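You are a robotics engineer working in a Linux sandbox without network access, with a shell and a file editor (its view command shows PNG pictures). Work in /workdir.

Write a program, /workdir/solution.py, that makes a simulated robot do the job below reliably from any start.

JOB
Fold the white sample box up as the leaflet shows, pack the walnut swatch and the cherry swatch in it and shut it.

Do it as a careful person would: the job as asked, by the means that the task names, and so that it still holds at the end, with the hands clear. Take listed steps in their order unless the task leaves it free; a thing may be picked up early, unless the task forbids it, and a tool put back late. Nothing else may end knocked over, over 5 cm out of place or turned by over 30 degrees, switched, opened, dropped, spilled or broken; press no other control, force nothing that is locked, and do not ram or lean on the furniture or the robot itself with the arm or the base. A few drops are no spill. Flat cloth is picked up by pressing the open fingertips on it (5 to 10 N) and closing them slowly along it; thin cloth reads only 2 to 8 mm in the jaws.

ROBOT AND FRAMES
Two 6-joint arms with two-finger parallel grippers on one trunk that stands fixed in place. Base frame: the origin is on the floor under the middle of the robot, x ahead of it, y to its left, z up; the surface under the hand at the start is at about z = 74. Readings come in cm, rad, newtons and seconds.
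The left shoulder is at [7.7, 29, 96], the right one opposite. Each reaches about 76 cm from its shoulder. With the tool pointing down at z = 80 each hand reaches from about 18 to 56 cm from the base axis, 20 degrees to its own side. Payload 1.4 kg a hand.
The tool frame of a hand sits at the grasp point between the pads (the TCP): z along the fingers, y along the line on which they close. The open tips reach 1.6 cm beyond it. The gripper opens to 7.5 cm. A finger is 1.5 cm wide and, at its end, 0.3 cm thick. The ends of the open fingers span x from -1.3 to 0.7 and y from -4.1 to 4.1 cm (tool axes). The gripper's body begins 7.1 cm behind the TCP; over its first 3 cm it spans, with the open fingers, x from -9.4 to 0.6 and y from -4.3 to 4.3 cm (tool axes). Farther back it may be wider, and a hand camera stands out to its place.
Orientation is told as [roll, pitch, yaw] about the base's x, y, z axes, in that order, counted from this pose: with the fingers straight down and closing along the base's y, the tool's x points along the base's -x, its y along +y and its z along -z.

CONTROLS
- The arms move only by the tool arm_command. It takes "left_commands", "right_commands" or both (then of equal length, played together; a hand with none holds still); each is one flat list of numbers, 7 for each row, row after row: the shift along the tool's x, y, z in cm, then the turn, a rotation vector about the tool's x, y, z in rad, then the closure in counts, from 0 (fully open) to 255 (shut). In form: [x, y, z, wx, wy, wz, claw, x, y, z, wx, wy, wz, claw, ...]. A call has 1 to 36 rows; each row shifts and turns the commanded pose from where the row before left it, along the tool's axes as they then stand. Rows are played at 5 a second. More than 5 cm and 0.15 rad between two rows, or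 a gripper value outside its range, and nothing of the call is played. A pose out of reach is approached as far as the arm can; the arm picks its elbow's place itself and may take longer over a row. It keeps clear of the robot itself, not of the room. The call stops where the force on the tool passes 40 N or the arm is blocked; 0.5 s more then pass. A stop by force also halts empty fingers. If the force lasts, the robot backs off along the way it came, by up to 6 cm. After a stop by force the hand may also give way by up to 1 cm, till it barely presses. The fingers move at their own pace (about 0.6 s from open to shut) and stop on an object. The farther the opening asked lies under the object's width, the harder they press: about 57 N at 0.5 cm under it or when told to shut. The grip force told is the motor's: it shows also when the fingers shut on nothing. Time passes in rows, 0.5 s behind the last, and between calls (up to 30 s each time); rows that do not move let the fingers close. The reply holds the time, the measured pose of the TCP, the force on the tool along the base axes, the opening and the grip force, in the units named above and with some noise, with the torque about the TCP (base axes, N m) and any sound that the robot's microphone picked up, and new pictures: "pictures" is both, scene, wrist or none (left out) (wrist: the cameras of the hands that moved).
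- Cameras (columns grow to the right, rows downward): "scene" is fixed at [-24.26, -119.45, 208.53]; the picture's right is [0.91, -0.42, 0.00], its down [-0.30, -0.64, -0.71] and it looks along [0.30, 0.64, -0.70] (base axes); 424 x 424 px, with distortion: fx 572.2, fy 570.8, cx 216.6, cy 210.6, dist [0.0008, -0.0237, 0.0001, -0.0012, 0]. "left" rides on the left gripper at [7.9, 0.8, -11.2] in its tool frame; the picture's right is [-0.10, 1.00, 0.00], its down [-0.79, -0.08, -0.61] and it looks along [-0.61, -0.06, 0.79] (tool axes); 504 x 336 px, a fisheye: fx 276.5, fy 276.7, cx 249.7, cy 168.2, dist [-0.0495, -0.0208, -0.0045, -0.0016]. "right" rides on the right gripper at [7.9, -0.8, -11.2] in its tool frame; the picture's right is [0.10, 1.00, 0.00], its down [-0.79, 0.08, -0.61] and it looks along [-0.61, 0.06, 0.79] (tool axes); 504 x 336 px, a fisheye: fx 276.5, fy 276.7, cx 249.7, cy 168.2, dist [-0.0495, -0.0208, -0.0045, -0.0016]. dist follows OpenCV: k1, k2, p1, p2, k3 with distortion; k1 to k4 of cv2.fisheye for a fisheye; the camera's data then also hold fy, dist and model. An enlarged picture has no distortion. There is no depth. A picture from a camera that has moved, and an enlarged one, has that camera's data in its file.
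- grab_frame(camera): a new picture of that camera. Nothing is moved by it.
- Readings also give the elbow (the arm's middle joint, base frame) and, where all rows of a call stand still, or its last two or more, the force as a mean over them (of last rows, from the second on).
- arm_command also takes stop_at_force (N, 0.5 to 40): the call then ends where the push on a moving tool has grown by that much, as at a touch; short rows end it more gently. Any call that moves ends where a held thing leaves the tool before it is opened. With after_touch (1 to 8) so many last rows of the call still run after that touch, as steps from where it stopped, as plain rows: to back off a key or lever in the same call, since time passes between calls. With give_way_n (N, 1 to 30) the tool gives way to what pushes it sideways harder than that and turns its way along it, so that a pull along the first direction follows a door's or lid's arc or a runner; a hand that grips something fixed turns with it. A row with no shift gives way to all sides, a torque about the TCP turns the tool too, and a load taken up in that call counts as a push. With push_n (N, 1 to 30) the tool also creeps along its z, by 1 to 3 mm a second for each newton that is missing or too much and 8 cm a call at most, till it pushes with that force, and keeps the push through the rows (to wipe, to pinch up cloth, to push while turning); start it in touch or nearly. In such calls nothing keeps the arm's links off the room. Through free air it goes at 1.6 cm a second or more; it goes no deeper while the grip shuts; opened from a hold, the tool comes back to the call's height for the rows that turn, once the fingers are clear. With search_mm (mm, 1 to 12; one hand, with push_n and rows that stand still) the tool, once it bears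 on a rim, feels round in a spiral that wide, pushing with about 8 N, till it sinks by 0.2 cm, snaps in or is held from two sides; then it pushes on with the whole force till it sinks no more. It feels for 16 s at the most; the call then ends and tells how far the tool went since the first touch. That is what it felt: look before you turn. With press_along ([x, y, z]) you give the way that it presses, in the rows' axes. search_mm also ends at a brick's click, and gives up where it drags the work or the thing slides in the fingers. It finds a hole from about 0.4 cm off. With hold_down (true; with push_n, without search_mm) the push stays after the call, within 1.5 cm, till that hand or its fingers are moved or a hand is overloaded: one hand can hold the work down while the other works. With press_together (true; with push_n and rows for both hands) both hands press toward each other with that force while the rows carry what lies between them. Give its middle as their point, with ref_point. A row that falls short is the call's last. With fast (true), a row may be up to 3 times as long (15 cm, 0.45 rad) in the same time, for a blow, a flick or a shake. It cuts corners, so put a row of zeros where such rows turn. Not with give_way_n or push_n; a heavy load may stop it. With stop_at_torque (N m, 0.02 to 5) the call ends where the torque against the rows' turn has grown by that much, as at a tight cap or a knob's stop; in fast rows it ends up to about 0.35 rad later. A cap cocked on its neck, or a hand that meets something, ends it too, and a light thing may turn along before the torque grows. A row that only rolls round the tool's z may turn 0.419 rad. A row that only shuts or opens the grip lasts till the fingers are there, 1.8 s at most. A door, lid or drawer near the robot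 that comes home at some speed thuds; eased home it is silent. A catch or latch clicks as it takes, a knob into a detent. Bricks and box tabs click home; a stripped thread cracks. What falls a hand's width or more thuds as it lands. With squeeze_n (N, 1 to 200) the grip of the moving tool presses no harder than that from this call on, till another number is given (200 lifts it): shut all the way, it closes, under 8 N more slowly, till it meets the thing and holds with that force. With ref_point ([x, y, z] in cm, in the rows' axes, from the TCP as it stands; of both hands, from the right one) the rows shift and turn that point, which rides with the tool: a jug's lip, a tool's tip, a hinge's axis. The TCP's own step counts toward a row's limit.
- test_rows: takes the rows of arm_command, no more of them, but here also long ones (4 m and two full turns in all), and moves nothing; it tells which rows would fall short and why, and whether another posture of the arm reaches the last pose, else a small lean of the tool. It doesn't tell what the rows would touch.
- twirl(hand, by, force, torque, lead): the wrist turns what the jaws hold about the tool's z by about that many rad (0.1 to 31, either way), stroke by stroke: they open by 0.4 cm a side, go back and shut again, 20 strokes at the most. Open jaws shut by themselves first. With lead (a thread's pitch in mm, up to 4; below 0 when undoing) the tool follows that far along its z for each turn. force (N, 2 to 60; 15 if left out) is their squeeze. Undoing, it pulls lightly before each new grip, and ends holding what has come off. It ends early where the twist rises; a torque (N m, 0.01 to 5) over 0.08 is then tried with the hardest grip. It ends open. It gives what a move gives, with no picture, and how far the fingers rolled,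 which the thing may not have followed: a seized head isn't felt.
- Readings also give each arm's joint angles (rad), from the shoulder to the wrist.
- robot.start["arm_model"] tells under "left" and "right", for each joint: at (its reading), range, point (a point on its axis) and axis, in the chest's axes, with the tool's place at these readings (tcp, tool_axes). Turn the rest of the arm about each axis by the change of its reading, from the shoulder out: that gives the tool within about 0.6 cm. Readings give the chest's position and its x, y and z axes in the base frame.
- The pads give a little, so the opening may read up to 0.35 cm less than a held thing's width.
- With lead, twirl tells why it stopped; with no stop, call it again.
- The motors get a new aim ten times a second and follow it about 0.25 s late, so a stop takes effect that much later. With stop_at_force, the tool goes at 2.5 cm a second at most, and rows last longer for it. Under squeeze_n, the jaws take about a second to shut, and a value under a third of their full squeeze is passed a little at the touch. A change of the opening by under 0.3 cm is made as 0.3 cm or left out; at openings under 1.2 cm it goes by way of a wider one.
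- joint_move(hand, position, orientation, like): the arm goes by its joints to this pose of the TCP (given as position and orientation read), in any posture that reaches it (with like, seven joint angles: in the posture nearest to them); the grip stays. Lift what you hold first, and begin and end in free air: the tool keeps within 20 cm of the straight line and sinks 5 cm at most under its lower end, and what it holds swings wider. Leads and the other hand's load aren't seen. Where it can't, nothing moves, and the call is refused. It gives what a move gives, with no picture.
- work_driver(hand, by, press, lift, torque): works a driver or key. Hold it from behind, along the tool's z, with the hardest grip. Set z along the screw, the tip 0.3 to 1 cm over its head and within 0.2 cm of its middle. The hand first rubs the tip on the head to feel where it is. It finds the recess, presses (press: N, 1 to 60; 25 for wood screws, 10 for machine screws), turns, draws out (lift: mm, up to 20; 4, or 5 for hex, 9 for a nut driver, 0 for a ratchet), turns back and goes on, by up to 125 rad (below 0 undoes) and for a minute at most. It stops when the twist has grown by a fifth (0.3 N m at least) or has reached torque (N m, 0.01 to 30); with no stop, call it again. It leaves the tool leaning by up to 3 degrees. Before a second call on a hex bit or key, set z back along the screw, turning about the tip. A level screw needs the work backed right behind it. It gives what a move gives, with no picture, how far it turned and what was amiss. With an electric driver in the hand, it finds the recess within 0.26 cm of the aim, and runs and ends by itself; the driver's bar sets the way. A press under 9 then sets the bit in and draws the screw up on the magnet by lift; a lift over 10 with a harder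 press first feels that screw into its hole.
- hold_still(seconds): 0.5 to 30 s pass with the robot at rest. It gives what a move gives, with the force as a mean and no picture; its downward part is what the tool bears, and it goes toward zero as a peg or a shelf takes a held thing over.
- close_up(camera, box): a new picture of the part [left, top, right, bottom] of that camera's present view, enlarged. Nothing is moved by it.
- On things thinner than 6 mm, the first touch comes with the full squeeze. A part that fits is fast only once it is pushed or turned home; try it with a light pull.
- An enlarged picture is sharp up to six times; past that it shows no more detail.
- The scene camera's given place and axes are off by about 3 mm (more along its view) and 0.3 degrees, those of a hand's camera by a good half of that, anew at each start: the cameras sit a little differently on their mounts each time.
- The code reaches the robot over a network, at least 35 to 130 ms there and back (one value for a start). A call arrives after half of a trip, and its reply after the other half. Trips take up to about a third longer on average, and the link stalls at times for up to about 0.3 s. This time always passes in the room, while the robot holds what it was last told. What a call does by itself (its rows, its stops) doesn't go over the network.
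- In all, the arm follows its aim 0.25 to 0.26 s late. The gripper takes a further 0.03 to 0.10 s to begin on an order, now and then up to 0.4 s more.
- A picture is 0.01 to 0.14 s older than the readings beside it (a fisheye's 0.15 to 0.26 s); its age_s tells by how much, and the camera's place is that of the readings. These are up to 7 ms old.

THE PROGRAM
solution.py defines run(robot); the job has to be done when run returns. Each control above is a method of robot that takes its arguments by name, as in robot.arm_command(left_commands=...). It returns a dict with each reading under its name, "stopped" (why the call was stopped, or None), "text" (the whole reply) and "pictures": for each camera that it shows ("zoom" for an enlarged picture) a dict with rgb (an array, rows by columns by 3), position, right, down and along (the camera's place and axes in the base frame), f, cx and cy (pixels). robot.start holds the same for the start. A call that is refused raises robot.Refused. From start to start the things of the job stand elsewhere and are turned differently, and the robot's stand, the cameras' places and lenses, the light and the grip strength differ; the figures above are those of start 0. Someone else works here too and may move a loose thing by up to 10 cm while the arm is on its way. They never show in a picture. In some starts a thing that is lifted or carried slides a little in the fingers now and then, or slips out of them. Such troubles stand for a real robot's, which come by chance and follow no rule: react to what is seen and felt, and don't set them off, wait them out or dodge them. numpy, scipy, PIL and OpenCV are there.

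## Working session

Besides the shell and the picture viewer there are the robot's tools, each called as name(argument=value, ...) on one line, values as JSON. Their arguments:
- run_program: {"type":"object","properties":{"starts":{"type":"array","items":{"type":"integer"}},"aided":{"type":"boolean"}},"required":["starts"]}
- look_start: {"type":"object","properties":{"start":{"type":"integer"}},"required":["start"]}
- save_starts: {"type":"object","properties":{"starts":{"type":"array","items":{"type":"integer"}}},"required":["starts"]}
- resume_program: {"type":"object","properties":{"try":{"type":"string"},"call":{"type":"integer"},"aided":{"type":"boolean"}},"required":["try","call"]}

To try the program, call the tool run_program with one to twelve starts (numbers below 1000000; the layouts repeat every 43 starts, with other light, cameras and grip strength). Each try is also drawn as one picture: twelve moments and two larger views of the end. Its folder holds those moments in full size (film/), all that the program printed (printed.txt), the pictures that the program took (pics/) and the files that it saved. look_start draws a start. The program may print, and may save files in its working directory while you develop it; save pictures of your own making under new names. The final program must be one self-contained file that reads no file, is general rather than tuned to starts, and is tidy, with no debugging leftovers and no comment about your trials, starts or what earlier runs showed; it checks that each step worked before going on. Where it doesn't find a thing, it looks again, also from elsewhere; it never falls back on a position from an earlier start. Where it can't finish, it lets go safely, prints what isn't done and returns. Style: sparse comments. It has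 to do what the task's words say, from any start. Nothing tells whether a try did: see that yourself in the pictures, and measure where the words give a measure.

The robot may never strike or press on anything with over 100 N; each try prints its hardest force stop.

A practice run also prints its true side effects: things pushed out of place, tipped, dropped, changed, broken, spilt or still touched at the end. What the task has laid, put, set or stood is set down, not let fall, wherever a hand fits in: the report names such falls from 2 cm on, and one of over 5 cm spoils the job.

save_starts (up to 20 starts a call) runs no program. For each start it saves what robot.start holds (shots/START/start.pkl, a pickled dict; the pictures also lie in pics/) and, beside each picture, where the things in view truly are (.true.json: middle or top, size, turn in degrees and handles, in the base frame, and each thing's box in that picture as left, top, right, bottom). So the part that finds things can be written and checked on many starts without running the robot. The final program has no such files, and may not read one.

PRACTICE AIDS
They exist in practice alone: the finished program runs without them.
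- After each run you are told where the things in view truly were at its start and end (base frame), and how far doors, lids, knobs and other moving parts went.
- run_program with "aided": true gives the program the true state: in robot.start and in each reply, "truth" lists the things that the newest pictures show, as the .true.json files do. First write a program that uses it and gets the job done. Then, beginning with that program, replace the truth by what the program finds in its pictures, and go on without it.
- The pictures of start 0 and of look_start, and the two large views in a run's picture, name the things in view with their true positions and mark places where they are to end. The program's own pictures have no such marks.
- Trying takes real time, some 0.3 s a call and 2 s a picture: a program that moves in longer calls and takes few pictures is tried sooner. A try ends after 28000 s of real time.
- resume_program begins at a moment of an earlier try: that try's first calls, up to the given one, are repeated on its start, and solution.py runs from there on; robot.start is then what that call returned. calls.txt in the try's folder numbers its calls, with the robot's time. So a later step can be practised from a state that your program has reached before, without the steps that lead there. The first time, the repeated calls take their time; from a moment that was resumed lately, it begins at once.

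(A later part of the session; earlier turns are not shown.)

```bash
cd /workdir && cat src/78_move.py src/80_job.py
```

```text
# Moving the box and the swatches

class Mover(Eyes):

    def hold(self, arm, step):
        self.reach(arm, step.raised(2.5), wait=2)
        self.confirm(arm)
        self.press(arm, step)

    def press(self, arm, step):
        self.near(arm, step.raised(0.7), 0.4)
        arm.holding = step
        self.go(arm, [step.raised(0), step], pace=2)

    def draggers(self, way, angle):
        """For each hand that is needed, the steps that shift the box, and turn it if two hands can."""
        shape = self.box.shape()
        spots = [(name, u, v) for name, v in (('base', -4), ('base', 0), ('base', 4), ('front', -10.5), ('inner', -15.5),
                                              ('lid', 16), ('lid', 23)) for u in (-5, 0, 5) if name in shape.flat()]

        def ways(share, turned, force, width):
            task = Task(shape, drag, product([share * way], [turned], spots, [force], [width], range(-120, 121, 30),
                                             (-14, 0, 14, 28, 40)))
            for arm in self.arms.values():
                good, merit, balls = self.rate(arm, task)
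                merit = np.where(merit > 0.2, merit - 0.3 * (1 + task.steps.R[good, 0, 2, 2]), -1)
                yield [(merit[i], arm, task.way(shape, task.options[good[i]]), balls[1, i])
                       for i in np.argsort(-merit)[:150] if merit[i] > 0]

        for share in () if settled(ZERO, angle) else (1, 0.6, 0.3):
            left, right = ways(share, share * angle, 8, 0.0)
            pairs = [(min(a[0], b[0], 1) + min(span, 30) / 20, a, b) for a, b in product(left, right)
                     if (span := norm(a[2][0].at - b[2][0].at)) > 16]
            for _, a, b in sorted(pairs, key=lambda pair: -pair[0])[:600]:
                if min(map(ball_gap, a[3], b[3])) > 1.5:
                    return {a[1]: a[2], b[1]: b[2]}
        for share in (1, 0.6, 0.3):
            singles = sum(ways(share, 0, 9, 5.0), [])
            if singles:
                _, arm, steps, _ = max(singles, key=lambda way: way[0] - 0.03 * norm(way[2][0].at - shape.at('base', 0, 5)))
                return {arm: steps}
        raise Trouble('the box is out of reach')

    def slide(self, way, angle):
        """Drag the box; returns a hand that is above it."""
        strokes, centre = self.draggers(way, angle), self.box.shape().t[0]
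        for arm, steps in strokes.items():
            if len(strokes) == 1:
                self.park(self.other(arm))
            self.hold(arm, steps[0])
        try:
            self.follow({arm: steps[1:] for arm, steps in strokes.items()}, pace=1)
        finally:
            before = np.array([steps[0].at for steps in strokes.values()])
            after = np.array([arm.where(steps[0].point) for arm, steps in strokes.items()])
            angle = (bearing(after[-1] - after[0]) - bearing(before[-1] - before[0]) + 180) % 360 - 180
            way = after.mean(0) + turn(Z, angle) @ (centre - before.mean(0)) - centre
            self.box.x[[0, 1, 5]] += 0.85 * np.array([*way[:2], rad(angle)])
            self.box.may_have_moved(0.5 + 0.07 * norm(way), 3)
        for arm, steps in strokes.items():
            arm.holding = steps[-1]
        self.let_go(*strokes)
        return arm

    def relocate(self, course):
        for goal in [self.box.pose + move for move in course]:
            self.trace_move(goal)  # DEV
            for _ in range(8):
                x, y, angle = goal - self.box.pose
                if settled([x, y], angle):
                    break
                self.locate(self.slide(np.array([x, y, 0]), angle))

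    def vacant(self, pose, swatch):
        """Room that a swatch would have on the table."""
        balls = with_radii(swatch_border(pose, self.table), 0)
        return min(self.inland(balls).min(), self.box.shape().gap(balls),
                   *(block_gap(balls, *block) for thing, block in self.things.items() if thing is not swatch))

    def nudge(self, swatch):
        """Drag a swatch that cannot be gripped where it lies to where it can."""
        top = Shape(np.eye(3), np.array([*swatch.pose[:2], swatch.floor + SWATCH[2] - CARD]), np.zeros(len(NAMES)))
        least = min(self.vacant(swatch.pose, swatch) - 0.2, 1.5)
        ways = [7 * heading(degrees) for degrees in range(0, 360, 20)]
        ways = [way for way in ways if all(self.vacant(swatch.pose + f * way, swatch) > least for f in (0.5, 1))]
        task = Task(top, drag, product(ways or [ZERO], [0], [('base', 0, 0)], [7], [2.0], range(-90, 91, 30), (*PITCHES, 40)),
                    liking=lambda way, *rest: -norm((swatch.pose + way)[:2] - [40, -25]) / 3)
        plan = self.plan(task)
        if not ways or plan.merit < BARE:
            raise Trouble('a swatch is out of reach')
        steps = task.way(top, plan.option)
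        self.reach(plan.arm, steps[0].raised(2.5))
        self.press(plan.arm, steps[0])
        self.follow({plan.arm: steps[1:]}, pace=1)
        self.let_go(plan.arm)
        return steps[-1].at[:2]

    def carry(self, swatch, goals, least):
        """Carry a swatch to the best of the goals (pose, floor, height of the approach); returns where it went."""
        shape = self.box.shape()
        task = carrying(shape, swatch, goals)
        merit, arm, option, _ = self.plan(task)
        if merit < least:
            return self.nudge(swatch)
        self.park(self.other(arm))
        self.reach(arm, task.way(shape, option)[0], wait=2)
        self.look(arm)
        seen = self.spot(self.view, swatch.pose, 4, swatch.floor)
        turned = seen and (seen.pose[2] - swatch.pose[2] + 90) % 180 - 90
        if not seen or norm(seen.pose[:2] - swatch.pose[:2]) > 2.5 or abs(turned) > 12:
            return swatch.pose[:2]
        seen.pose[2] = swatch.pose[2] + turned
        _, over, pick, above, close, put = task.way(shape, (seen, *option[1:]))
        self.near(arm, over)
        self.go(arm, [pick, pick._replace(force=-3 * Z)], pace=2, wait=1)
        self.grip(arm, 0, wait=0, squeeze_n=30)
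        if abs(arm.width - SWATCH[1] + 0.15) > 0.45:
            raise Trouble('a swatch was missed')
        middles = seen.block[0] + np.multiply.outer([-4.6, -2.3, 0, 2.3, 4.6], heading(seen.pose[2]))
        arm.load = with_radii((middles - pick.tcp) @ pick.R, SWATCH[2] / 2)
        self.go_shut(arm, [over], pace=2)
        self.reach(arm, above)
        self.near(arm, close._replace(width=0.0))
        self.go_shut(arm, [put, put._replace(force=-4 * Z)], pace=2, wait=1)
        arm.load = arm.load[:0]
        self.go(arm, [put, put], wait=1, squeeze_n=200)
        self.go(arm, [put.raised(7)], pace=3, wait=2)
        self.look(arm)
        pose, floor, _ = option[1]
        if seen := self.spot(self.view, pose, 3, floor):
            self.note(seen)
        return pose[:2]

    def deliver(self, goals):
        """Carry the swatches, walnut first, as long as goals(swatch) names places for one."""
        for attempt in range(12):
            left = [swatch for swatch in self.swatches if goals(swatch)]
            if not left:
                return
            swatch = min(left, key=lambda swatch: swatch.shade)
            places, place = goals(swatch), swatch.pose[:2]
            self.forget(swatch)
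            try:
                place = self.carry(swatch, places, max(FAIR - 0.07 * attempt, BARE))
            except (Trouble, self.robot.Refused) as trouble:
                self.trace_trouble(trouble)  # DEV
                place = next((arm.where()[:2] for arm in self.arms.values() if len(arm.load)), place)
                self.withdraw()
            self.find_swatches(first=[place])
        raise Trouble('a swatch could not be carried')

    def aside(self, swatch):
        """Places that are more out of the box's way than where a swatch lies."""
        edge = swatch_border(swatch.pose, 0)[:, 1].max()
        poses = [np.array([x, y, 0]) for x, y in product(range(30, 55, 2), (-37, -34, -31, -28, -22, -14)) if y < edge - 6]
        poses = sorted((pose for pose in poses if edge > -25 and self.vacant(pose, swatch) > 1.8),
                       key=lambda pose: pose[1] + abs(pose[0] - 50) / 3)
        return [(pose, self.table, 3.5) for pose in poses[:3] + poses[3::len(poses) // 3 + 1]]

    def packed(self, swatch):
        shape = self.box.shape()
        u, v, _ = ((swatch_border(swatch.pose, 0) - shape.t[0]) @ shape.R[0]).T
        return np.abs(u).max() < 9 and -6.8 < v.min() and v.max() < 8.4

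    def inside(self, swatch):
        """The free places in the box for a swatch that is not packed."""
        shape, (other,) = self.box.shape(), (other for other in self.swatches if other is not swatch)
        taken = (other.pose[:2] - shape.t[0, :2]) @ shape.R[0, :2, 0]
        places = -np.sign(taken) * np.array([3.9, 4.3, 3.5]) if self.packed(other) else (3.9, -3.9)
        poses = [np.array([*shape.at('base', u, 1.0)[:2], self.box.pose[2] + 90]) for u in places]
        return [] if self.packed(swatch) else [(pose, self.table + CARD, 7) for pose in poses]

    def pack(self):
        self.review()
        self.deliver(self.inside)
        self.contents = {swatch: (swatch.pose - self.box.pose) @ turn(Z, self.box.pose[2]) for swatch in self.swatches}


# The job

Chore = namedtuple('Chore', 'do task outcomes')  # the first outcome is the one hoped for


def chore(do, task, *details, outcomes):
    return Chore(do, lambda shape: task(shape, *details), outcomes)


class Job(Mover):
    drives = 0  # how often the rolled wall has been driven down

    def work(self, lines, names):
        """Do the chores that lines(name) says are left, those of a name in one place, moving the box as needed."""
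        tries, begun, do = Counter(), None, None
        while pending := {name: line for name in sorted(names, key=lambda name: name != begun) if (line := lines(name))}:
            tasks = {}
            for name, line in pending.items():
                shape, tasks[name] = self.box.shape(), []
                for _, task, outcomes in line:
                    tasks[name].append(task(shape))
                    shape = shape.folded(outcomes[0])
            name = next((name for name in tasks if self.ease(
                tasks[name], max(FAIR + 0.2 * (name != begun) - 0.25 * tries[name, None], BARE))), None)
            if name and pending[name][0].do == do and tries[name, do] == 3:
                name = None
            begun, course = (name, None) if name else self.best_move(tasks)
            do, _, outcomes = pending[name][0] if name else (None, None, [{}])
            tries[begun, do] += 1
            if tries[begun, do] > 7:
                raise Trouble(f'the {begun} would not stay folded' if name else f'the {begun} is out of reach')
            unchanged = {crease: self.box.angle(crease) for crease in outcomes[0]}
            try:
                if name:
                    task = tasks[name][0]
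                    task.liking += self.random.normal(0, 0.1 * (tries[name, do] - 1), len(task.liking))
                    plan = self.plan(task)
                    self.trace_plan(name, do, plan)  # DEV
                    do(task, plan)
                    self.let_go(*self.arms.values())
                    self.inspect(*outcomes, unchanged)
                else:
                    self.relocate(course)
            except (Trouble, self.robot.Refused) as trouble:
                self.trace_trouble(trouble)  # DEV
                self.withdraw()
                if name:
                    self.inspect(unchanged, *outcomes)
                else:
                    self.locate()
            self.trace_done()  # DEV

    def finish(self, lines, names):
        """As work, with a last look at each of these creases, since folding one may have upset another."""
        for _ in range(3):
            self.work(lines, names)
            for name in names:
                self.inspect(*({name: self.box.angle(name) - less} for less in (0, 20, 45)))
            if not any(map(lines, names)):
                return
        raise Trouble('the flaps would not stay folded')

    def prepare(self, task, plan):
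        """Set the helping hand and bring the working one to its first step; gives it with its steps."""
        arm, other, shape = plan.arm, self.other(plan.arm), self.box.shape()
        if plan.help is None:
            self.park(other)
        elif not other.holding:
            self.hold(other, task.helper.way(shape, plan.help)[0])
        self.reach(arm, task.way(shape, plan.option)[0], wait=2)
        self.confirm(arm)
        return arm, task.way(self.box.shape(), plan.option)

    def pinch_up(self, task, plan):
        arm, steps = self.prepare(task, plan)
        self.near(arm, steps[1])
        self.go(arm, steps[2:4], pace=2)
        self.grip(arm, 0, wait=1, squeeze_n=18)
        shift = (arm.where(steps[4].point) - steps[4].at) * [1, 1, 0]
        steps = [step._replace(at=step.at + shift) for step in steps]
        self.go_shut(arm, steps[4:9], pace=3)
        self.go(arm, steps[9:], pace=3, wait=2, squeeze_n=200)

    def carry_over(self, task, plan):
        arm, steps = self.prepare(task, plan)
        self.near(arm, steps[1])
        self.go(arm, steps[2:3])
        self.follow({arm: steps[3:-4]}, gain=0.5 if task.stroke is raise_front else 0.7, tries=3)
        self.go(arm, steps[-4:], pace=3, wait=1)

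    def turn_ear(self, task, plan):
        arm, steps = self.prepare(task, plan)
        if self.box.angle(plan.option[0]) < 70:
            self.near(arm, steps[1])
            self.follow({arm: steps[2:9]}, gain=0.5)
            self.go(arm, steps[9:12], pace=3)
        self.go(arm, steps[12:14], pace=3)
        self.follow({arm: steps[14:15] * 2})
        self.go(arm, steps[15:], pace=3, wait=2)

    def roll_over(self, task, plan):
        arm, steps = self.prepare(task, plan)
        self.clicks = self.drives = 0
        self.near(arm, steps[1])
        self.follow({arm: steps[2:-3]}, gain=0.5)
        for squeeze in (25, 35, 45, 55):
            if arm.width > 1.15:
                self.go_shut(arm, steps[-3:-2], wait=5, squeeze_n=squeeze)
        for squeeze, push in ((12, 14), (6, 10)):
            self.go_shut(arm, [steps[-3]._replace(force=-push * Z)], pace=1.5, wait=4, squeeze_n=squeeze)
        self.go(arm, steps[-2:-1], wait=1, squeeze_n=200)
        self.go(arm, steps[-1:], pace=3, wait=2)

    def lock(self, task, plan):
        arm, steps = self.prepare(task, plan)
        self.near(arm, steps[1])
        for i in (2, 3, 4):
            self.go_shut(arm, steps[i:i + 1], pace=1.5, wait=4, squeeze_n=12)
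            shift = (arm.where(steps[i].point) - steps[i].at) * [1, 1, 0]
            steps = [step._replace(at=step.at + shift) for step in steps]
        self.go(arm, steps[5:6], wait=1, squeeze_n=200)
        self.go(arm, steps[6:8], pace=3, wait=2)
        self.near(arm, steps[8], 0.12)
        for step in steps[9:13]:
            self.go(arm, [step], pace=1.5, wait=2)
            self.trace(arm, step, step.at - arm.where(step.point))  # DEV
            if arm.where()[2] < self.table + WALL - 0.8:
                break
        else:
            self.drives += 1
        self.go(arm, steps[13:], pace=3, wait=2)

    def lift(self, task, plan):
        arm, steps = self.prepare(task, plan)
        self.near(arm, steps[1], 0.3)
        self.grip(arm, 0, wait=0, squeeze_n=9)
        self.follow({arm: steps[3:-4]}, gain=0.4)
        self.go(arm, steps[-4:-2], pace=2.5)
        self.go(arm, steps[-2:], pace=2.5, wait=2, squeeze_n=200)

    def swing(self, task, plan):
        arm, steps = self.prepare(task, plan)
        self.go(arm, steps[1:2], wait=1)
        self.follow({arm: steps[2:-4]}, gain=0.4)
        self.go(arm, steps[-4:], pace=2.5, wait=2)

    def shut(self, task, plan):
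        other, half = self.other(plan.arm), {'lid': 63, 'back': 90, 'tuck': self.box.angle('tuck')}
        self.reach(other, task.helper.way(self.box.shape(), plan.help)[0], wait=2)
        self.confirm(other)
        tuck = task.helper.way(self.box.shape().folded(half), plan.help)
        self.near(other, tuck[1])
        self.go(other, tuck[2:3])
        other.holding = tuck[2]
        arm, swing = self.prepare(task, plan)
        self.go(arm, swing[1:2], wait=1)
        self.follow({arm: swing[2:11]}, gain=0.4)
        other.holding = None
        self.go(other, [tuck[1], *tuck[3:6]], wait=2)
        self.box.expect(half, 4)
        self.box.may_have_moved(0.5, 2)
        self.look(other, half, reach=0)
        if self.box.angle('back') + self.box.angle('lid') < 140:
            raise Trouble('the lid has slipped off the fingers')
        shape = self.box.shape()
        swing, tuck, v = task.way(shape, plan.option), task.helper.way(shape, plan.help), shape.R[0, :, 1]
        self.near(other, tuck[6])
        self.follow({other: tuck[7:9]}, gain=0.5)
        self.go(arm, swing[11:14], pace=3)
        self.near(arm, swing[14])
        backing = [swing[15]._replace(force=-v * (v @ step.force)) for step in tuck[9:-3]]
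        self.follow({other: tuck[9:-3], arm: backing}, gain=0.5)
        self.go(arm, [swing[14], swing[13], swing[16]], pace=3)
        self.near(arm, swing[17], 0.4)
        self.follow({arm: swing[18:]}, pace=2)
        self.follow({other: tuck[-3:]}, pace=2)
        arm.holding = swing[-1]

    def press_flush(self, task, plan):
        arm, steps = self.prepare(task, plan)
        self.near(arm, steps[1])
        for step in steps[2:-2]:
            self.go(arm, [step], pace=1.5, wait=1)
            self.trace(arm, step, step.at - arm.where(step.point))  # DEV
            if arm.where(step.point)[2] < steps[-2].at[2] + 0.15:
                break
        self.go(arm, steps[-2:], pace=2, wait=3)

    def flap_chores(self, name):
        limit, enough, rests = FLAPS[name.split()[-1]]
        ears = [ear for ear in EARS if BLANK[ear][0] == name]
        outcomes = [{name: rest} | dict.fromkeys(ears, bent) for rest, bent in rests]
        line = [chore(self.pinch_up, nipping, name, outcomes=[{name: 14}]),
                chore(self.carry_over, sweeping, name, limit, outcomes=outcomes)]
        return line[np.searchsorted([RAISED, enough], self.box.angle(name)):]

    def ear_chores(self, name):
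        side = BLANK[name][0]
        done = self.box.angle(name) > 70 and (self.box.angle(side) > 78 or 'back' in name)
        outcomes = [{name: ear, side: wall} for ear, wall in ((90, 87), (90, 68), (60, 85), (25, 85))]
        return [] if done else [chore(self.turn_ear, turning_in, name, outcomes=outcomes)]

    def front_chores(self, name):
        def folds(*angles):
            return [dict(zip(FRONT, three)) for three in angles]

        line = [chore(self.pinch_up, nipping, 'inner', outcomes=[{'inner': 12}]),
                chore(self.carry_over, fronting, raise_front, outcomes=folds((47, 36, 18), (25, 20, 15))),
                chore(self.roll_over, fronting, roll_front, outcomes=folds((90, 79, 100), (51, 50, 62), (15, 32, 40))),
                chore(self.lock, locking, outcomes=folds((90, 88, 91), (51, 52, 61)))]
        front, top, inner = (self.box.angle(name) for name in FRONT)
        if name == 'inner':
            return line[:int(inner < RAISED)]
        if front > 75:
            return [] if self.drives > (0 if self.clicks >= 2 else 2) else line[3:]
        return line[2 if front > 30 or curled(self.box.shape()) else int(front + top + inner > RAISED):]

    def lid_chores(self, name):
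        def folds(*angles):
            return [dict(zip(LID, some)) for some in angles]

        tuck = self.box.angle('tuck')
        line = [chore(self.lift, lifting, outcomes=folds((14, 0))),
                chore(self.swing, swinging, False, outcomes=folds((34, 0, min(tuck, 46)), (22, 0, tuck))),
                chore(self.shut, swinging, True,
                      outcomes=folds((88, 94, 86), (87, 81, 92), (38, 38, 65), (50, 45, 65), (38, 20, 55))),
                chore(self.press_flush, closing, outcomes=folds((88, 94, 86), (87, 82, 90), (50, 45, 65)))]
        back, lid = self.box.angle('back'), self.box.angle('lid')
        stage = np.searchsorted([RAISED, 25, 160, 177.5] if tuck > 72 else [RAISED, 25], back + lid)
        if name == 'back wall':
            return line[stage:3] if stage < 2 else []
        return line[stage:]

    def steps(self):
        """Yields what is to be done next, and does it."""
        yield 'finding the things'
        self.survey()
        self.deliver(self.aside)
        yield 'folding the box'
        self.work(self.front_chores, ['inner'])
        self.work(self.flap_chores, SIDES)
        self.finish(self.ear_chores, EARS)
        self.work(self.front_chores, ['front wall'])
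        self.finish(self.flap_chores, WINGS + ['tuck'])
        self.work(self.lid_chores, ['back wall'])
        yield 'packing the swatches'
        self.pack()
        yield 'shutting the lid'
        self.work(self.lid_chores, ['lid'])


RAISED = 7
FLAPS = {'side': (180, 78, ((87, -36), (84, -20), (70, 0), (50, 0), (30, 0))),
         'wing': (180, 86, ((93, 0), (75, 0), (55, 0), (35, 0))),
         'tuck': (108, 40, ((53, 0), (35, 0)))}  # how far to bend, where it must stay, where it and its ears may stay


def run(robot):
    job, step = Job(robot), None
    try:
        for step in job.steps():
            pass
    except (Trouble, robot.Refused) as trouble:
        print(f'Not done from {step} on: {trouble}.')
        with suppress(Trouble, robot.Refused):
            job.withdraw()
    for arm in job.arms.values():
        with suppress(Trouble, robot.Refused):
            job.park(arm)
```

```bash
cd /workdir && ls runs | tail -15; cat lg4.sh; cat tr.sh; python3 - all '075_*' < dev/stats.py | cut -c1-260 | head -70
```

```text
073_start25
073_start26
074_start38
075_start11
075_start3
075_start30
075_start31
075_start32
075_start33
075_start34
075_start35
075_start36
075_start37
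075_start38
075_start9
# state changes only: sh lg4.sh RUN FROM TO
python3 - "$@" <<'PY'
import sys,re
run=sys.argv[1]; a=int(sys.argv[2]) if len(sys.argv)>2 else 0; b=int(sys.argv[3]) if len(sys.argv)>3 else 99999
last={};n=0
for l in open('/workdir/runs/%s/log.txt'%run):
    m=re.search(r'#(\d+)',l); n=int(m[1]) if m else n
    l=re.sub(r'np.float64','',l.rstrip()); l=re.sub(r' +',' ',l)
    if re.match(r'#\d+ (=|TROUBLE)|GAVE|FINISHED|END',l):
        t,_,e=l.partition('| est'); s={k:int(v) for k,v in re.findall(r'(\w+)=(-?\d+)',t)}; s.pop('t',0)
        ch=' '.join('%s=%d'%(k,s.get(k,0)) for k in {**last,**s} if abs(s.get(k,0)-last.get(k,0))>3)
        for k in {**last,**s}:
            if abs(s.get(k,0)-last.get(k,0))>3: last[k]=s.get(k,0)
        p=re.search(r'\(([-\d.]+), ([-\d.]+), [-\d.]+, ([-\d.]+), ([-\d.]+)\)',t)
        bad=' '.join('%s=%s/%s'%x for x in re.findall(r'(\w+)=(-?\d+)/(-?\d+)',e) if abs(int(x[1])-int(x[2]))>7)
        er=re.search(r'err\(([-\d.]+) ([-\d.]+) ([-\d.]+)\)',e)
        if er and (abs(float(er[1]))>1.5 or abs(float(er[2]))>1.5 or abs(float(er[3]))>4): bad+=' '+er[0]
        l=re.sub(r"Trouble\('|'\)",'',re.split(r' t=\d',t)[0])[:70]+' '+ch+(' (%.0f %.0f %.0f)'%tuple(map(float,p.groups()[:3])) if p else '')+(' |'+bad if bad else '')
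    elif l.startswith('#') or '!!' in l or 'NUDGE' in l or 'UNSOUND' in l:
        l=re.sub(r' help .*| merit|arm_command |out of reach, approached as far as the arm can: row \d+| err\(.*|\(the readings.*','',l); l=re.sub(r"\('(far|near) [a-z ]+', ",'(',l)[:110]
    else: continue
    if a<=n<=b: print(l)
PY
t () 
{ 
    awk -v from=$2 -v to=$3 '{ if (match($0, /#[0-9]+/)) n = substr($0, RSTART + 1, RLENGTH - 1) + 0; if (n >= from && n <= to) print }' runs/$1/log.txt | sed -E 's/np.float64//g; s/  +/ /g; s/\. / /g; s/\.\]/]/g; s/\[ /[/g; s/-0 /0 /g' | cut -c1-${4:-135}
}
t "$@"
PINCH_UP 65/69 good
     near side l (0,-1,0) 1.50 [0] [8] 30:101!
     far wing l (24.5,1,-14) 1.31 [0] [0] 31:519
     far side r (-5.5,-1,0) 1.50 [0] [8] 36:45
     near side r (-3,1,0) 1.50 [0] [8] 9:37
CARRY_OVER 68/74 good
     far side r (-5.5,-1,14,(12,32)) 1.50 [12] [19] 11:115
     near side l (3,1,-14,(12,12)) 1.16 [13] [88] 31:149!
     near side r (-3,-1,-14,(12,12)) 0.96 [15] [15] 32:137!
     far side r (-5.5,-1,14,(12,12)) 1.50 [8] [22] 36:55
     near wing r (19.3,1,0,(12,32)) 0.77 [12] [16] 36:494
     far side r (-5.5,-1,14,(12,32)) 1.23 [11] [18] 9:102
TURN_EAR 47/49 good
     near front ear r (-1,26) 1.50 [-35, 91] [51, 91] 11:339
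     far front ear r (-1,26) 1.50 [-38, 88] [77, 78] 33:264
ROLL_OVER 8/22 good
     front wall r (0,-1,0) 1.22 [50, 30, 15] [52, 56, 26] 11:436!
     front wall r (2.2,-1,0) 1.01 [52, 56, 26] [52, 31, 67] 11:462!
     front wall r (-2.2,-1,0) 1.15 [52, 31, 67] [52, 31, 69] 11:493!
     front wall r (0,-1,14) 1.15 [52, 31, 69] [52, 31, 69] 11:537
     front wall r (2.2,-1,0) 1.00 [52, 31, 69] [52, 31, 70] 11:567!
     front wall r (0,-1,28) 1.11 [52, 31, 70] [52, 31, 70] 11:598
     front wall r (2.2,-1,14) 1.12 [52, 31, 70] [52, 29, 71] 11:626!
     front wall r (0,-1,0) 1.18 [48, 34, 14] [48, 21, 12] 3:353!
     front wall r (0,-1,0) 1.17 [48, 21, 12] [90, 78, 100] 3:386!
     front wall r (-2.2,-1,0) 0.90 [48, 44, 15] [18, 50, 15] 30:345!
     front wall r (-2.2,-1,0) 0.90 [42, 51, 16] [90, 76, 103] 30:394!
     front wall r (2.2,-1,14) 1.50 [51, 33, 14] [51, 33, 14] 38:822!
     front wall r (2.2,-1,14) 1.50 [51, 33, 14] [51, 20, 12] 38:858!
     front wall r (0,-1,0) 1.15 [48, 38, 18] [90, 78, 101] 9:354!
LOCK 10/12 good
     front wall l (0,-1,0) 1.29 [90, 76, 103] [90, 78, 101] 30:427
     front wall r (0,-1,0) 1.47 [90, 78, 101] [90, 80, 99] 37:410
LIFT 10/10 good
SWING 10/10 good
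SHUT 7/10 good
     lid l (3,-90,55,True) 1.08 [31, 0, 52] [88, 95, 84] 36:777!
     lid l (3,-90,55,True) 0.99 [32, 3, 53] [88, 95, 84] 37:696!
     lid l (3,-90,55,True) 0.78 [33, 0, 52] [88, 95, 85] 9:664!
```

```bash
cd /workdir && cat dev/dbg.py | head -150
```

```text
import pickle, os, sys, time, io
np.set_printoptions(precision=2, suppress=True, linewidth=170)
SHORT = {'left side': 'near side', 'right side': 'far side', 'left front ear': 'near front ear', 'right front ear': 'far front ear',
         'left back ear': 'near back ear', 'right back ear': 'far back ear', 'front wall': 'front', 'wall top': 'top', 'inner wall': 'inner',
         'back wall': 'back', 'lid': 'lid', 'lid flap': 'tuck', 'left lid wing': 'near wing', 'right lid wing': 'far wing'}
ABBR = {n: ''.join(w[0] for w in n.split()).upper() if ' ' in n else n for n in NAMES}
def truth(rep): return {t['name'].replace('white sample box ', ''): t for t in rep.get('truth', [])}
def true_angles(rep): return {SHORT[n]: t['now'] for n, t in truth(rep).items() if n in SHORT}
def log(*a):
    with open('log.txt', 'a') as f: print(*a, file=f)
class Counted:
    def __init__(s, robot, n=0): s.r = robot; s.n = n; s.start = robot.start; s.Refused = robot.Refused
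    def __getattr__(s, k):
        f = getattr(s.r, k)
        def g(*a, **kw):
            s.n += 1
            try: rep = f(*a, **kw)
            except s.Refused as e: log('   !! #%d REFUSED' % s.n, k, str(e)[:200]); raise
            if k != 'close_up':
                odd = [l for l in rep['text'].split('\n') if not l.startswith(('time_s', 'left_', 'right_', 'chest', 'left joints', 'right joints', 'stops so far', 'head pan'))]
                if odd: log('   !! #%d' % s.n, k, ' | '.join(odd)[:300])
            return rep
        return g
class Pk(pickle.Pickler):
    def persistent_id(s, o):
        if isinstance(o, type) and globals().get(o.__name__) is o and o.__name__ not in ('Counter', 'Rotation'): return o.__name__
        if isinstance(o, Counted): return 'ROBOT'
class Un(pickle.Unpickler):
    def persistent_load(s, n): return globals().get(n)
def dumps(o): b = io.BytesIO(); Pk(b).dump(o); return b.getvalue()
def load_all(path):
    out = []
    with open(path, 'rb') as f:
        while f.peek(1): out.append(Un(f).load())
    return out
def local(c, p): s = c.box.shape(); return s.R[0].T @ (p - s.t[0])
def draw(view, box):
    box.place(view, box.x); im = view.rgb[..., ::-1].copy(); shape = box.shape()
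    idx, P, uv, n = view.borders(shape); off, st = view.edges(uv, n, np.full(len(uv), 2.0))
    for p, s in zip(uv, st): cv2.circle(im, tuple(int(v * 16) for v in p), 14, (0, 200, 0) if s > 0.25 else (0, 0, 255), -1, cv2.LINE_AA, 4)
    return im
def revive(rec):
    """A view from a dumped record."""
    v = View(dict(rec['pic'], rgb=cv2.imdecode(rec['png'], 1)), rec['balls']); v.arm, v.q, v.mount = rec['arm'], rec['q'], rec['mount']; return v
class Dev(Job):
    verbose = 1; T = {}; dump = True
    def take(c, reply):
        Job.take(c, reply); c.T = c.T | true_angles(reply)
    def snap(c, arm, box=WIDE):
        view = Job.snap(c, arm, box); o = c.other(arm); p, R = read_pose(c.reply, arm.hand); M = R @ view.mount[1]
        view.rec = dict(n=c.robot.n, png=cv2.imencode('.png', view.rgb)[1], arm=deepcopy(arm), q=view.q, mount=view.mount, balls=o.balls(o.q)[len(HAND):], box=deepcopy(c.box), truth=truth(c.reply), T=c.T,
                        pic=dict(f=view.f, cx=view.centre[0], cy=view.centre[1], position=p + R @ view.mount[0], right=M[:, 0], down=M[:, 1], along=M[:, 2]))
        return view
    def save(c, view, **more):
        if c.dump:
            with open('looks.pkl', 'ab') as f: f.write(dumps(view.rec | more))
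    def err(c, box):
        t = truth(c.reply).get('white sample box')
        if not t: return '(%.1f %.1f %.0f)' % tuple(box.pose) + ' '.join('%s=%.0f' % (ABBR[k], box.angle(k)) for k in NAMES if abs(box.angle(k)) > 3 and not 86 < box.angle(k) < 94)
        e = box.pose - [*t['centre'][:2], t['yaw']]
        return 'err(%.1f %.1f %.0f) ' % (e[0], e[1], (e[2] + 180) % 360 - 180) + ' '.join('%s=%.0f/%.0f' % (ABBR[k], box.angle(k), v) for k, v in c.T.items() if abs(box.angle(k) - v) > 3)
    def trace_look(c, view, box, guesses):
        c.save(view, guesses=guesses, got=box); name = next(iter(guesses[0]), None)
        log('  #%d look %s %d/%d%s' % (c.robot.n, view.arm.hand[0], box.found, box.missed, '' if sound(box) else ' UNSOUND'), c.err(box))
    def trace_inspect(c, views, fits, scores, names):
        box = fits[0]; c.save(views[0], got=box, doubts=c.doubts); c.save(views[1], got=box, narrow=True)
        log('  #%d NARROW%s' % (c.robot.n, '' if sound(box) else ' UNSOUND'), ABBR[names[0]], np.round([box.angle(n) for n in names]), 'true', np.round([c.T.get(n, np.nan) for n in names]), 'eye', local(c, views[1].eye).round(),
            ' '.join('%d/%d%s' % (f.found, f.missed, '*' * int(f.shape().differs(box.shape()))) for f in fits[:4]))
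    def trace_survey(c, views, pose, merit):
        for v in views: c.save(v, survey=True)
        log('survey', c.box.pose, c.err(c.box), 'z %.2f' % c.table, 'leaflet', pose, '%.2f' % merit, 'table', c.top[0].min(0), c.top[0].max(0), [deg(a.offset).round(1) for a in c.arms.values()])
        for k, t in truth(c.robot.start).items():
            if 'swatch' in k or 'leaflet' in k: log('   true', k, t['centre'], t['yaw'])
    def trace_spot(c, view, pose, merit):
        ts = [t for k, t in truth(c.reply).items() if 'swatch' in k]; t = min(ts, key=lambda t: norm(t['centre'][:2] - pose[:2]), default=None)
        log('  #%d spot' % view.rec['n'], pose, '%.2f' % merit, t and (t['name'][:3], t['centre'], t['yaw'], t['tilt']))
    def trace_move(c, goal): log('#%d MOVE' % c.robot.n, c.box.pose, '->', goal)
    def trace_trouble(c, e): log('#%d TROUBLE' % c.robot.n, repr(e), c.state())
    def trace_plan(c, name, do, plan):
        log('#%d %s %s: %s %s merit %.2f help %s' % (c.robot.n, do.__name__.upper(), name, plan.arm.hand, plan.option, plan.merit, plan.help))
    def state(c):
        t = truth(c.reply).get('white sample box')
        return 't=%.0f ' % c.reply['time_s'] + ' '.join('%s=%.0f' % (ABBR[k], c.T[k]) for k in NAMES if k in c.T and abs(c.T[k]) > 1.5) + ' ' + str(t and (*t['centre'], t['yaw'], t['tilt']))
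    def trace_done(c):
        log('#%d = %s' % (c.robot.n, c.state()), '| est', c.err(c.box))
        if c.dump:
            os.makedirs('st', exist_ok=True); open('st/%d.pkl' % c.robot.n, 'wb').write(dumps({k: v for k, v in c.__dict__.items() if k != 'view'} | {'n': c.robot.n}))
    def trace(c, arm, step, lag):
        if not c.verbose: return
        B = c.box.shape().R[0]; _, _, pts, ax = arm.fk(arm.q); at = arm.where(step.point); W = np.array([70, 130, 100, 10, 10, 10]); t = truth(c.reply).get('white sample box')
        F = np.linalg.lstsq(cross(ax, at - pts) / W[:, None], (arm.aim - arm.reading) * SERVO / W, rcond=None)[0]
        ch = {k: v for k, v in c.T.items() if abs(v - c.__dict__.setdefault('shown', {}).get(k, 0)) > 1}; c.shown.update(ch)
        log('      #%d %s at %s lag %s F %s ff %s w%.1f' % (c.robot.n, arm.hand[0], local(c, at).round(1), (lag @ B).round(1), (F @ B).round(0), (step.force @ B).round(0), arm.width), ' '.join('%s=%.0f' % (ABBR[k], v) for k, v in ch.items()), t and (*t['centre'][:2], t['yaw']))
    def carry(c, swatch, goals, least):
        log('#%d CARRY' % c.robot.n, swatch.pose, 'shade %.2f' % swatch.shade, '->', goals[0][0] if goals else None); out = Job.carry(c, swatch, goals, least); log('   to', out); return out
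    def note(c, swatch): log('   note', swatch.pose, 'shade %.2f' % swatch.shade); Job.note(c, swatch)
    def nudge(c, swatch): log('   NUDGE'); return Job.nudge(c, swatch)
    def find_swatches(c, *a, **k): Job.find_swatches(c, *a, **k); c.trace_done()
    def slide(c, way, angle): log('  #%d slide' % c.robot.n, way, '%.0f' % angle); return Job.slide(c, way, angle)
    def stages(c):
        w = lambda lines, names: lambda: c.work(lines, names)
        return dict(survey=c.survey, clear=lambda: c.deliver(c.aside), inner=w(c.front_chores, ['inner']), sides=w(c.flap_chores, SIDES), ears=lambda: c.finish(c.ear_chores, EARS), front=w(c.front_chores, ['front wall']),
                    wings=lambda: c.finish(c.flap_chores, WINGS + ['tuck']), back=w(c.lid_chores, ['back wall']), pack=c.pack, lid=w(c.lid_chores, ['lid']))
def restore(path, robot=None, cls=None):
    d = load_all(path)[0]; c = (cls or Dev).__new__(cls or Dev); c.contents = {}; c.__dict__.update(d); c.view = None
    for a in c.arms.values(): a.__dict__.setdefault('sag', 0)
    if robot: c.robot = Counted(robot, d['n']); c.take(robot.start)
    return c
def drive(c, first='survey', last='lid'):
    S = c.stages(); names = list(S); t0 = time.time()
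    try:
        for k in names[names.index(first):names.index(last) + 1]: log('== %s (real %.0f s, cpu %.0f s)' % (k, time.time() - t0, time.process_time())); S[k]()
        log('FINISHED', c.state()); print('finished')
    except (Trouble, c.robot.Refused) as e:
        log('GAVE UP in', k, repr(e), c.state()); print('gave up in', k, e); c.withdraw()
    for arm in c.arms.values(): c.park(arm)
    log('END', c.state())
def find_state(robot):
    """The saved state whose last reply is robot.start."""
    import glob
    key = (robot.start['time_s'], tuple(robot.start['left_position']), tuple(robot.start['right_position'])); best = None
    for p in open('/workdir/dev/resume.txt').read().split():
        r = load_all('/workdir/runs/%s/st/%s.pkl' % tuple(p.split('@')[:2]))[0]['reply']
        d = abs(r['time_s'] - key[0]) / 30 + norm(np.subtract(r['left_position'], key[1])) + norm(np.subtract(r['right_position'], key[2]))
        if best is None or d < best[0]: best = d, p
    log('resuming', best); run, n, *stages = best[1].split('@')
    return restore('/workdir/runs/%s/st/%s.pkl' % (run, n), robot), stages
```

```bash
cd /workdir && bash tr.sh 075_start11 430 470 170 | head -70
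```

```text
 #430 r at [-0.1 -5.4 5.2] lag [0.1 0 -0.6] F [0 3 -12] ff [0 0 -7] w4.4 NFE=109 top=59 (41.8, 8.6, -27.0)
 #436 NARROW front [50 32 15] true [50 30 15] eye [-4 -16 29] 1013/85 567/254* 564/283*
#436 = t=718 front=50 top=30 inner=15 FS=84 FFE=90 FBE=90 NS=90 NFE=91 NBE=88 (41.8, 8.6, 74.1, -27.0, 0) | est err(-0.6 -0.0 -1) 
#436 ROLL_OVER front wall: right (0, -1, 0) merit 1.22 help (('base', 0, 5.5), 25, 0.0, 45, 20, -55)
 #438 look l 290/14 err(-0.6 -0.3 -1) 
 #439 l at [-0.3 5.7 0.8] lag [0.1 0.1 0.2] F [1 -1 -1] ff [0 0 0] w0.0 NFE=91 front=50 top=30 inner=15 FFE=90 (41.8, 8.6, -27.0)
 #442 look r 269/22 err(-0.5 -0.1 -1) 
 #443 r at [-0.3 -13 7.7] lag [0.3 0.3 0.1] F [0 1 -1] ff [0 0 0] w5.9 (41.8, 8.6, -27.0)
 #444 r at [0 -12.6 7.8] lag [0 -0.1 -0.1] F [0 1 -0] ff [0 0 0] w5.9 (41.8, 8.6, -27.0)
 #445 r at [0.5 -7.7 8.1] lag [-0.5 -0.5 0 ] F [0 1 -2] ff [0 1 -1] w5.9 front=72 top=36 inner=16 (41.8, 8.6, -27.0)
 #446 r at [0.5 -4.9 6.8] lag [-0.5 -0.1 0 ] F [-1 1 -4] ff [0 1 -3] w5.9 front=86 top=47 inner=22 (41.8, 8.6, -27.0)
 #447 r at [0.3 -4.2 4.9] lag [-0.3 0.1 0.3] F [-1 0 -5] ff [0 0 -5] w5.5 front=88 top=65 inner=30 FFE=94 (41.8, 8.6, -27.0)
 #448 r at [0.3 -4.1 3.9] lag [-0.3 -0.2 0.1] F [-1 0 -5] ff [0 0 -5] w4.6 front=91 top=76 inner=32 FS=88 (41.8, 8.6, -27.0)
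 #449 r at [0.2 -4.1 3.2] lag [-0.2 -0.5 -0.1] F [-1 0 -4] ff [0 1 -5] w4.3 top=85 FS=89 (41.8, 8.6, -27.0)
 #450 r at [0.2 -4.7 2.8] lag [-0.2 -0.6 -0.4] F [-1 2 -5] ff [0 2 -4] w3.6 top=94 FS=90 (41.8, 8.6, -27.0)
 #451 r at [0.2 -8.3 1 ] lag [-0.2 0 0.5] F [0 1 -8] ff [0 2 -9] w3.3 top=98 inner=47 FFE=92 (41.8, 8.6, -27.0)
 !! #452 arm_command stopped in row 1 (right hand): the force on the tool passed its limit at 40 N (the readings are from after the stop); the commanded pose is now the m
#452 TROUBLE Trouble('an arm was stopped') t=741 front=90 top=97 inner=50 FS=90 FFE=91 FBE=90 NS=90 NFE=91 NBE=88 (41.8, 8.6, 74.2, -28.0, 0)
 #462 NARROW front [54 49 61] true [52 56 26] eye [-5 -16 28] 529/48 89/536* 113/843* 122/890*
#462 = t=756 front=52 top=56 inner=26 FS=85 FFE=89 FBE=89 NS=90 NFE=89 NBE=88 (41.1, 10.2, 74.1, -19.0, 0) | est err(-0.2 -0.6 -1) top=49/56 inner=61/26
#462 ROLL_OVER front wall: right (2.2, -1, 0) merit 1.01 help (('base', 0, 5.5), 25, 0.0, 45, 20, -55)
 #464 look l 185/13 err(-0.6 -0.4 -0) top=49/56 inner=61/26
 #465 l at [0.3 5.5 0.9] lag [0.1 -0.1 0.1] F [1 -1 -2] ff [0 0 0] w0.0 NFE=89 front=52 top=56 inner=26 FS=85 FFE=89 (41.1, 10.2, -19.0)
 #468 look r 189/30 err(-0.6 -0.2 -0) top=49/56 inner=61/26
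 #469 r at [2 -12.3 2.9] lag [0.2 0.2 -0.2] F [-1 1 -2] ff [0 0 0] w7.5 (41.1, 10.2, -19.0)
 #470 r at [2.2 -12.1 2.5] lag [0 -0.1 0.2] F [0 1 -0] ff [0 0 0] w7.5 (41.1, 10.2, -19.0)
```

```bash
cd /workdir && grep -h "!!" runs/07[15]_*/log.txt | grep -i -E "force|blocked" | cut -c1-200 | head -40; for r in runs/07[15]_*; do grep -B3 -E "!!.*(force|blocked)" $r/log.txt | grep -E "^ +#[0-9]+ [lr] at" | tail -1 | sed -E 's/np.float64//g; s/  +/ /g' | cut -c1-150 | sed "s|^|$r |"; done | head -30
```

```text
   !! #163 arm_command stopped in row 6 (left hand): the force on the tool passed its limit at 40 N (the readings are from after the stop); the commanded pose is now the measured one
   !! #251 arm_command stopped in row 2 (right hand): the force on the tool passed its limit at 40 N (the readings are from after the stop); the commanded pose is now the measured one
   !! #164 arm_command stopped in row 1 (left hand): the force on the tool passed its limit at 42 N (the readings are from after the stop); the commanded pose is now the measured one
   !! #161 arm_command stopped in row 1 (right hand): the force on the tool passed its limit at 40 N (the readings are from after the stop); the commanded pose is now the measured one
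   !! #184 arm_command stopped in row 1 (left hand): the force on the tool passed its limit at 42 N (the readings are from after the stop); the commanded pose is now the measured one
   !! #488 arm_command stopped in row 5 (left hand): the force on the tool passed its limit at 40 N (the readings are from after the stop); the commanded pose is now the measured one
   !! #99 arm_command stopped in row 4 (left hand): the force on the tool passed its limit at 40 N (the readings are from after the stop); the commanded pose is now the measured one
   !! #452 arm_command stopped in row 1 (right hand): the force on the tool passed its limit at 40 N (the readings are from after the stop); the commanded pose is now the measured one
   !! #588 arm_command stopped in row 1 (left hand): the force on the tool passed its limit at 40 N (the readings are from after the stop); the commanded pose is now the measured one
   !! #110 arm_command stopped in row 5 (left hand): the force on the tool passed its limit at 40 N (the readings are from after the stop); the commanded pose is now the measured one
   !! #175 arm_command stopped in row 1 (left hand): the force on the tool passed its limit at 41 N (the readings are from after the stop); the commanded pose is now the measured one
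   !! #144 arm_command stopped in row 2 (right hand): the force on the tool passed its limit at 40 N (the readings are from after the stop); the commanded pose is now the measured one
runs/071_start19  #160 l at [-9. -5.5 1. ] lag [-0.1 0. 0.1] F [-0. 0. 0.] ff [0. 0. 0.] w6.2 (34.5, 5.8, 42.0)
runs/071_start21  #250 r at [ -5.1 -10.9 1. ] lag [ 0.2 -0. 0. ] F [ 0. 0. -2.] ff [0. 0. 0.] w0.0 (32.7, 9.0, 36.0)
runs/071_start23  #163 l at [-6.9 5.3 1.7] lag [ 0.8 0.2 -0.4] F [ 10. -5. -33.] ff [ 5. 0. -20.] w3.0 (35.2, 6.6, -29.0)
runs/071_start25  #159 r at [-9.1 -5.5 1.1] lag [0. 0. 0.] F [ 0. 1. -1.] ff [0. 0. 0.] w6.2 (36.0, -5.9, 26.0)
runs/071_start26  #485 l at [-8.7 21. 1.1] lag [ 0.1 -0. 0.1] F [ 0. -0. -1.] ff [0. 0. 0.] w5.5 (35.1, -1.1, -18.0)
runs/071_start29  #98 l at [9. 3. 1.3] lag [ 0. 0. -0.1] F [ 0. -0. 2.] ff [0. 0. 0.] w6.2 (38.1, 9.7, 26.0)
runs/075_start11  #585 r at [ 2. -8.4 0.2] lag [0.2 0.1 0.3] F [1. 1. 2.] ff [-0. 2. 0.] w3.4 (41.0, 10.0, -18.0)
runs/075_start30  #107 l at [-9. 0.1 1.1] lag [-0. -0.1 0.1] F [-0. -1. 2.] ff [0. 0. 0.] w6.2 (41.1, 6.4, 28.0)
runs/075_start31  #174 l at [-6.3 3. 1.8] lag [ 0.2 -0. -0.5] F [ 8. -4. -30.] ff [ 5. 0. -20.] w3.0 (35.6, 10.2, -27.0)
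runs/075_start32  #140 l at [1.4 6.3 1. ] lag [ 0.2 -0.2 0. ] F [ 0. -0. -2.] ff [0. 0. 0.] w7.5 NS=15 (41.1, 5.7, 28.0)
```

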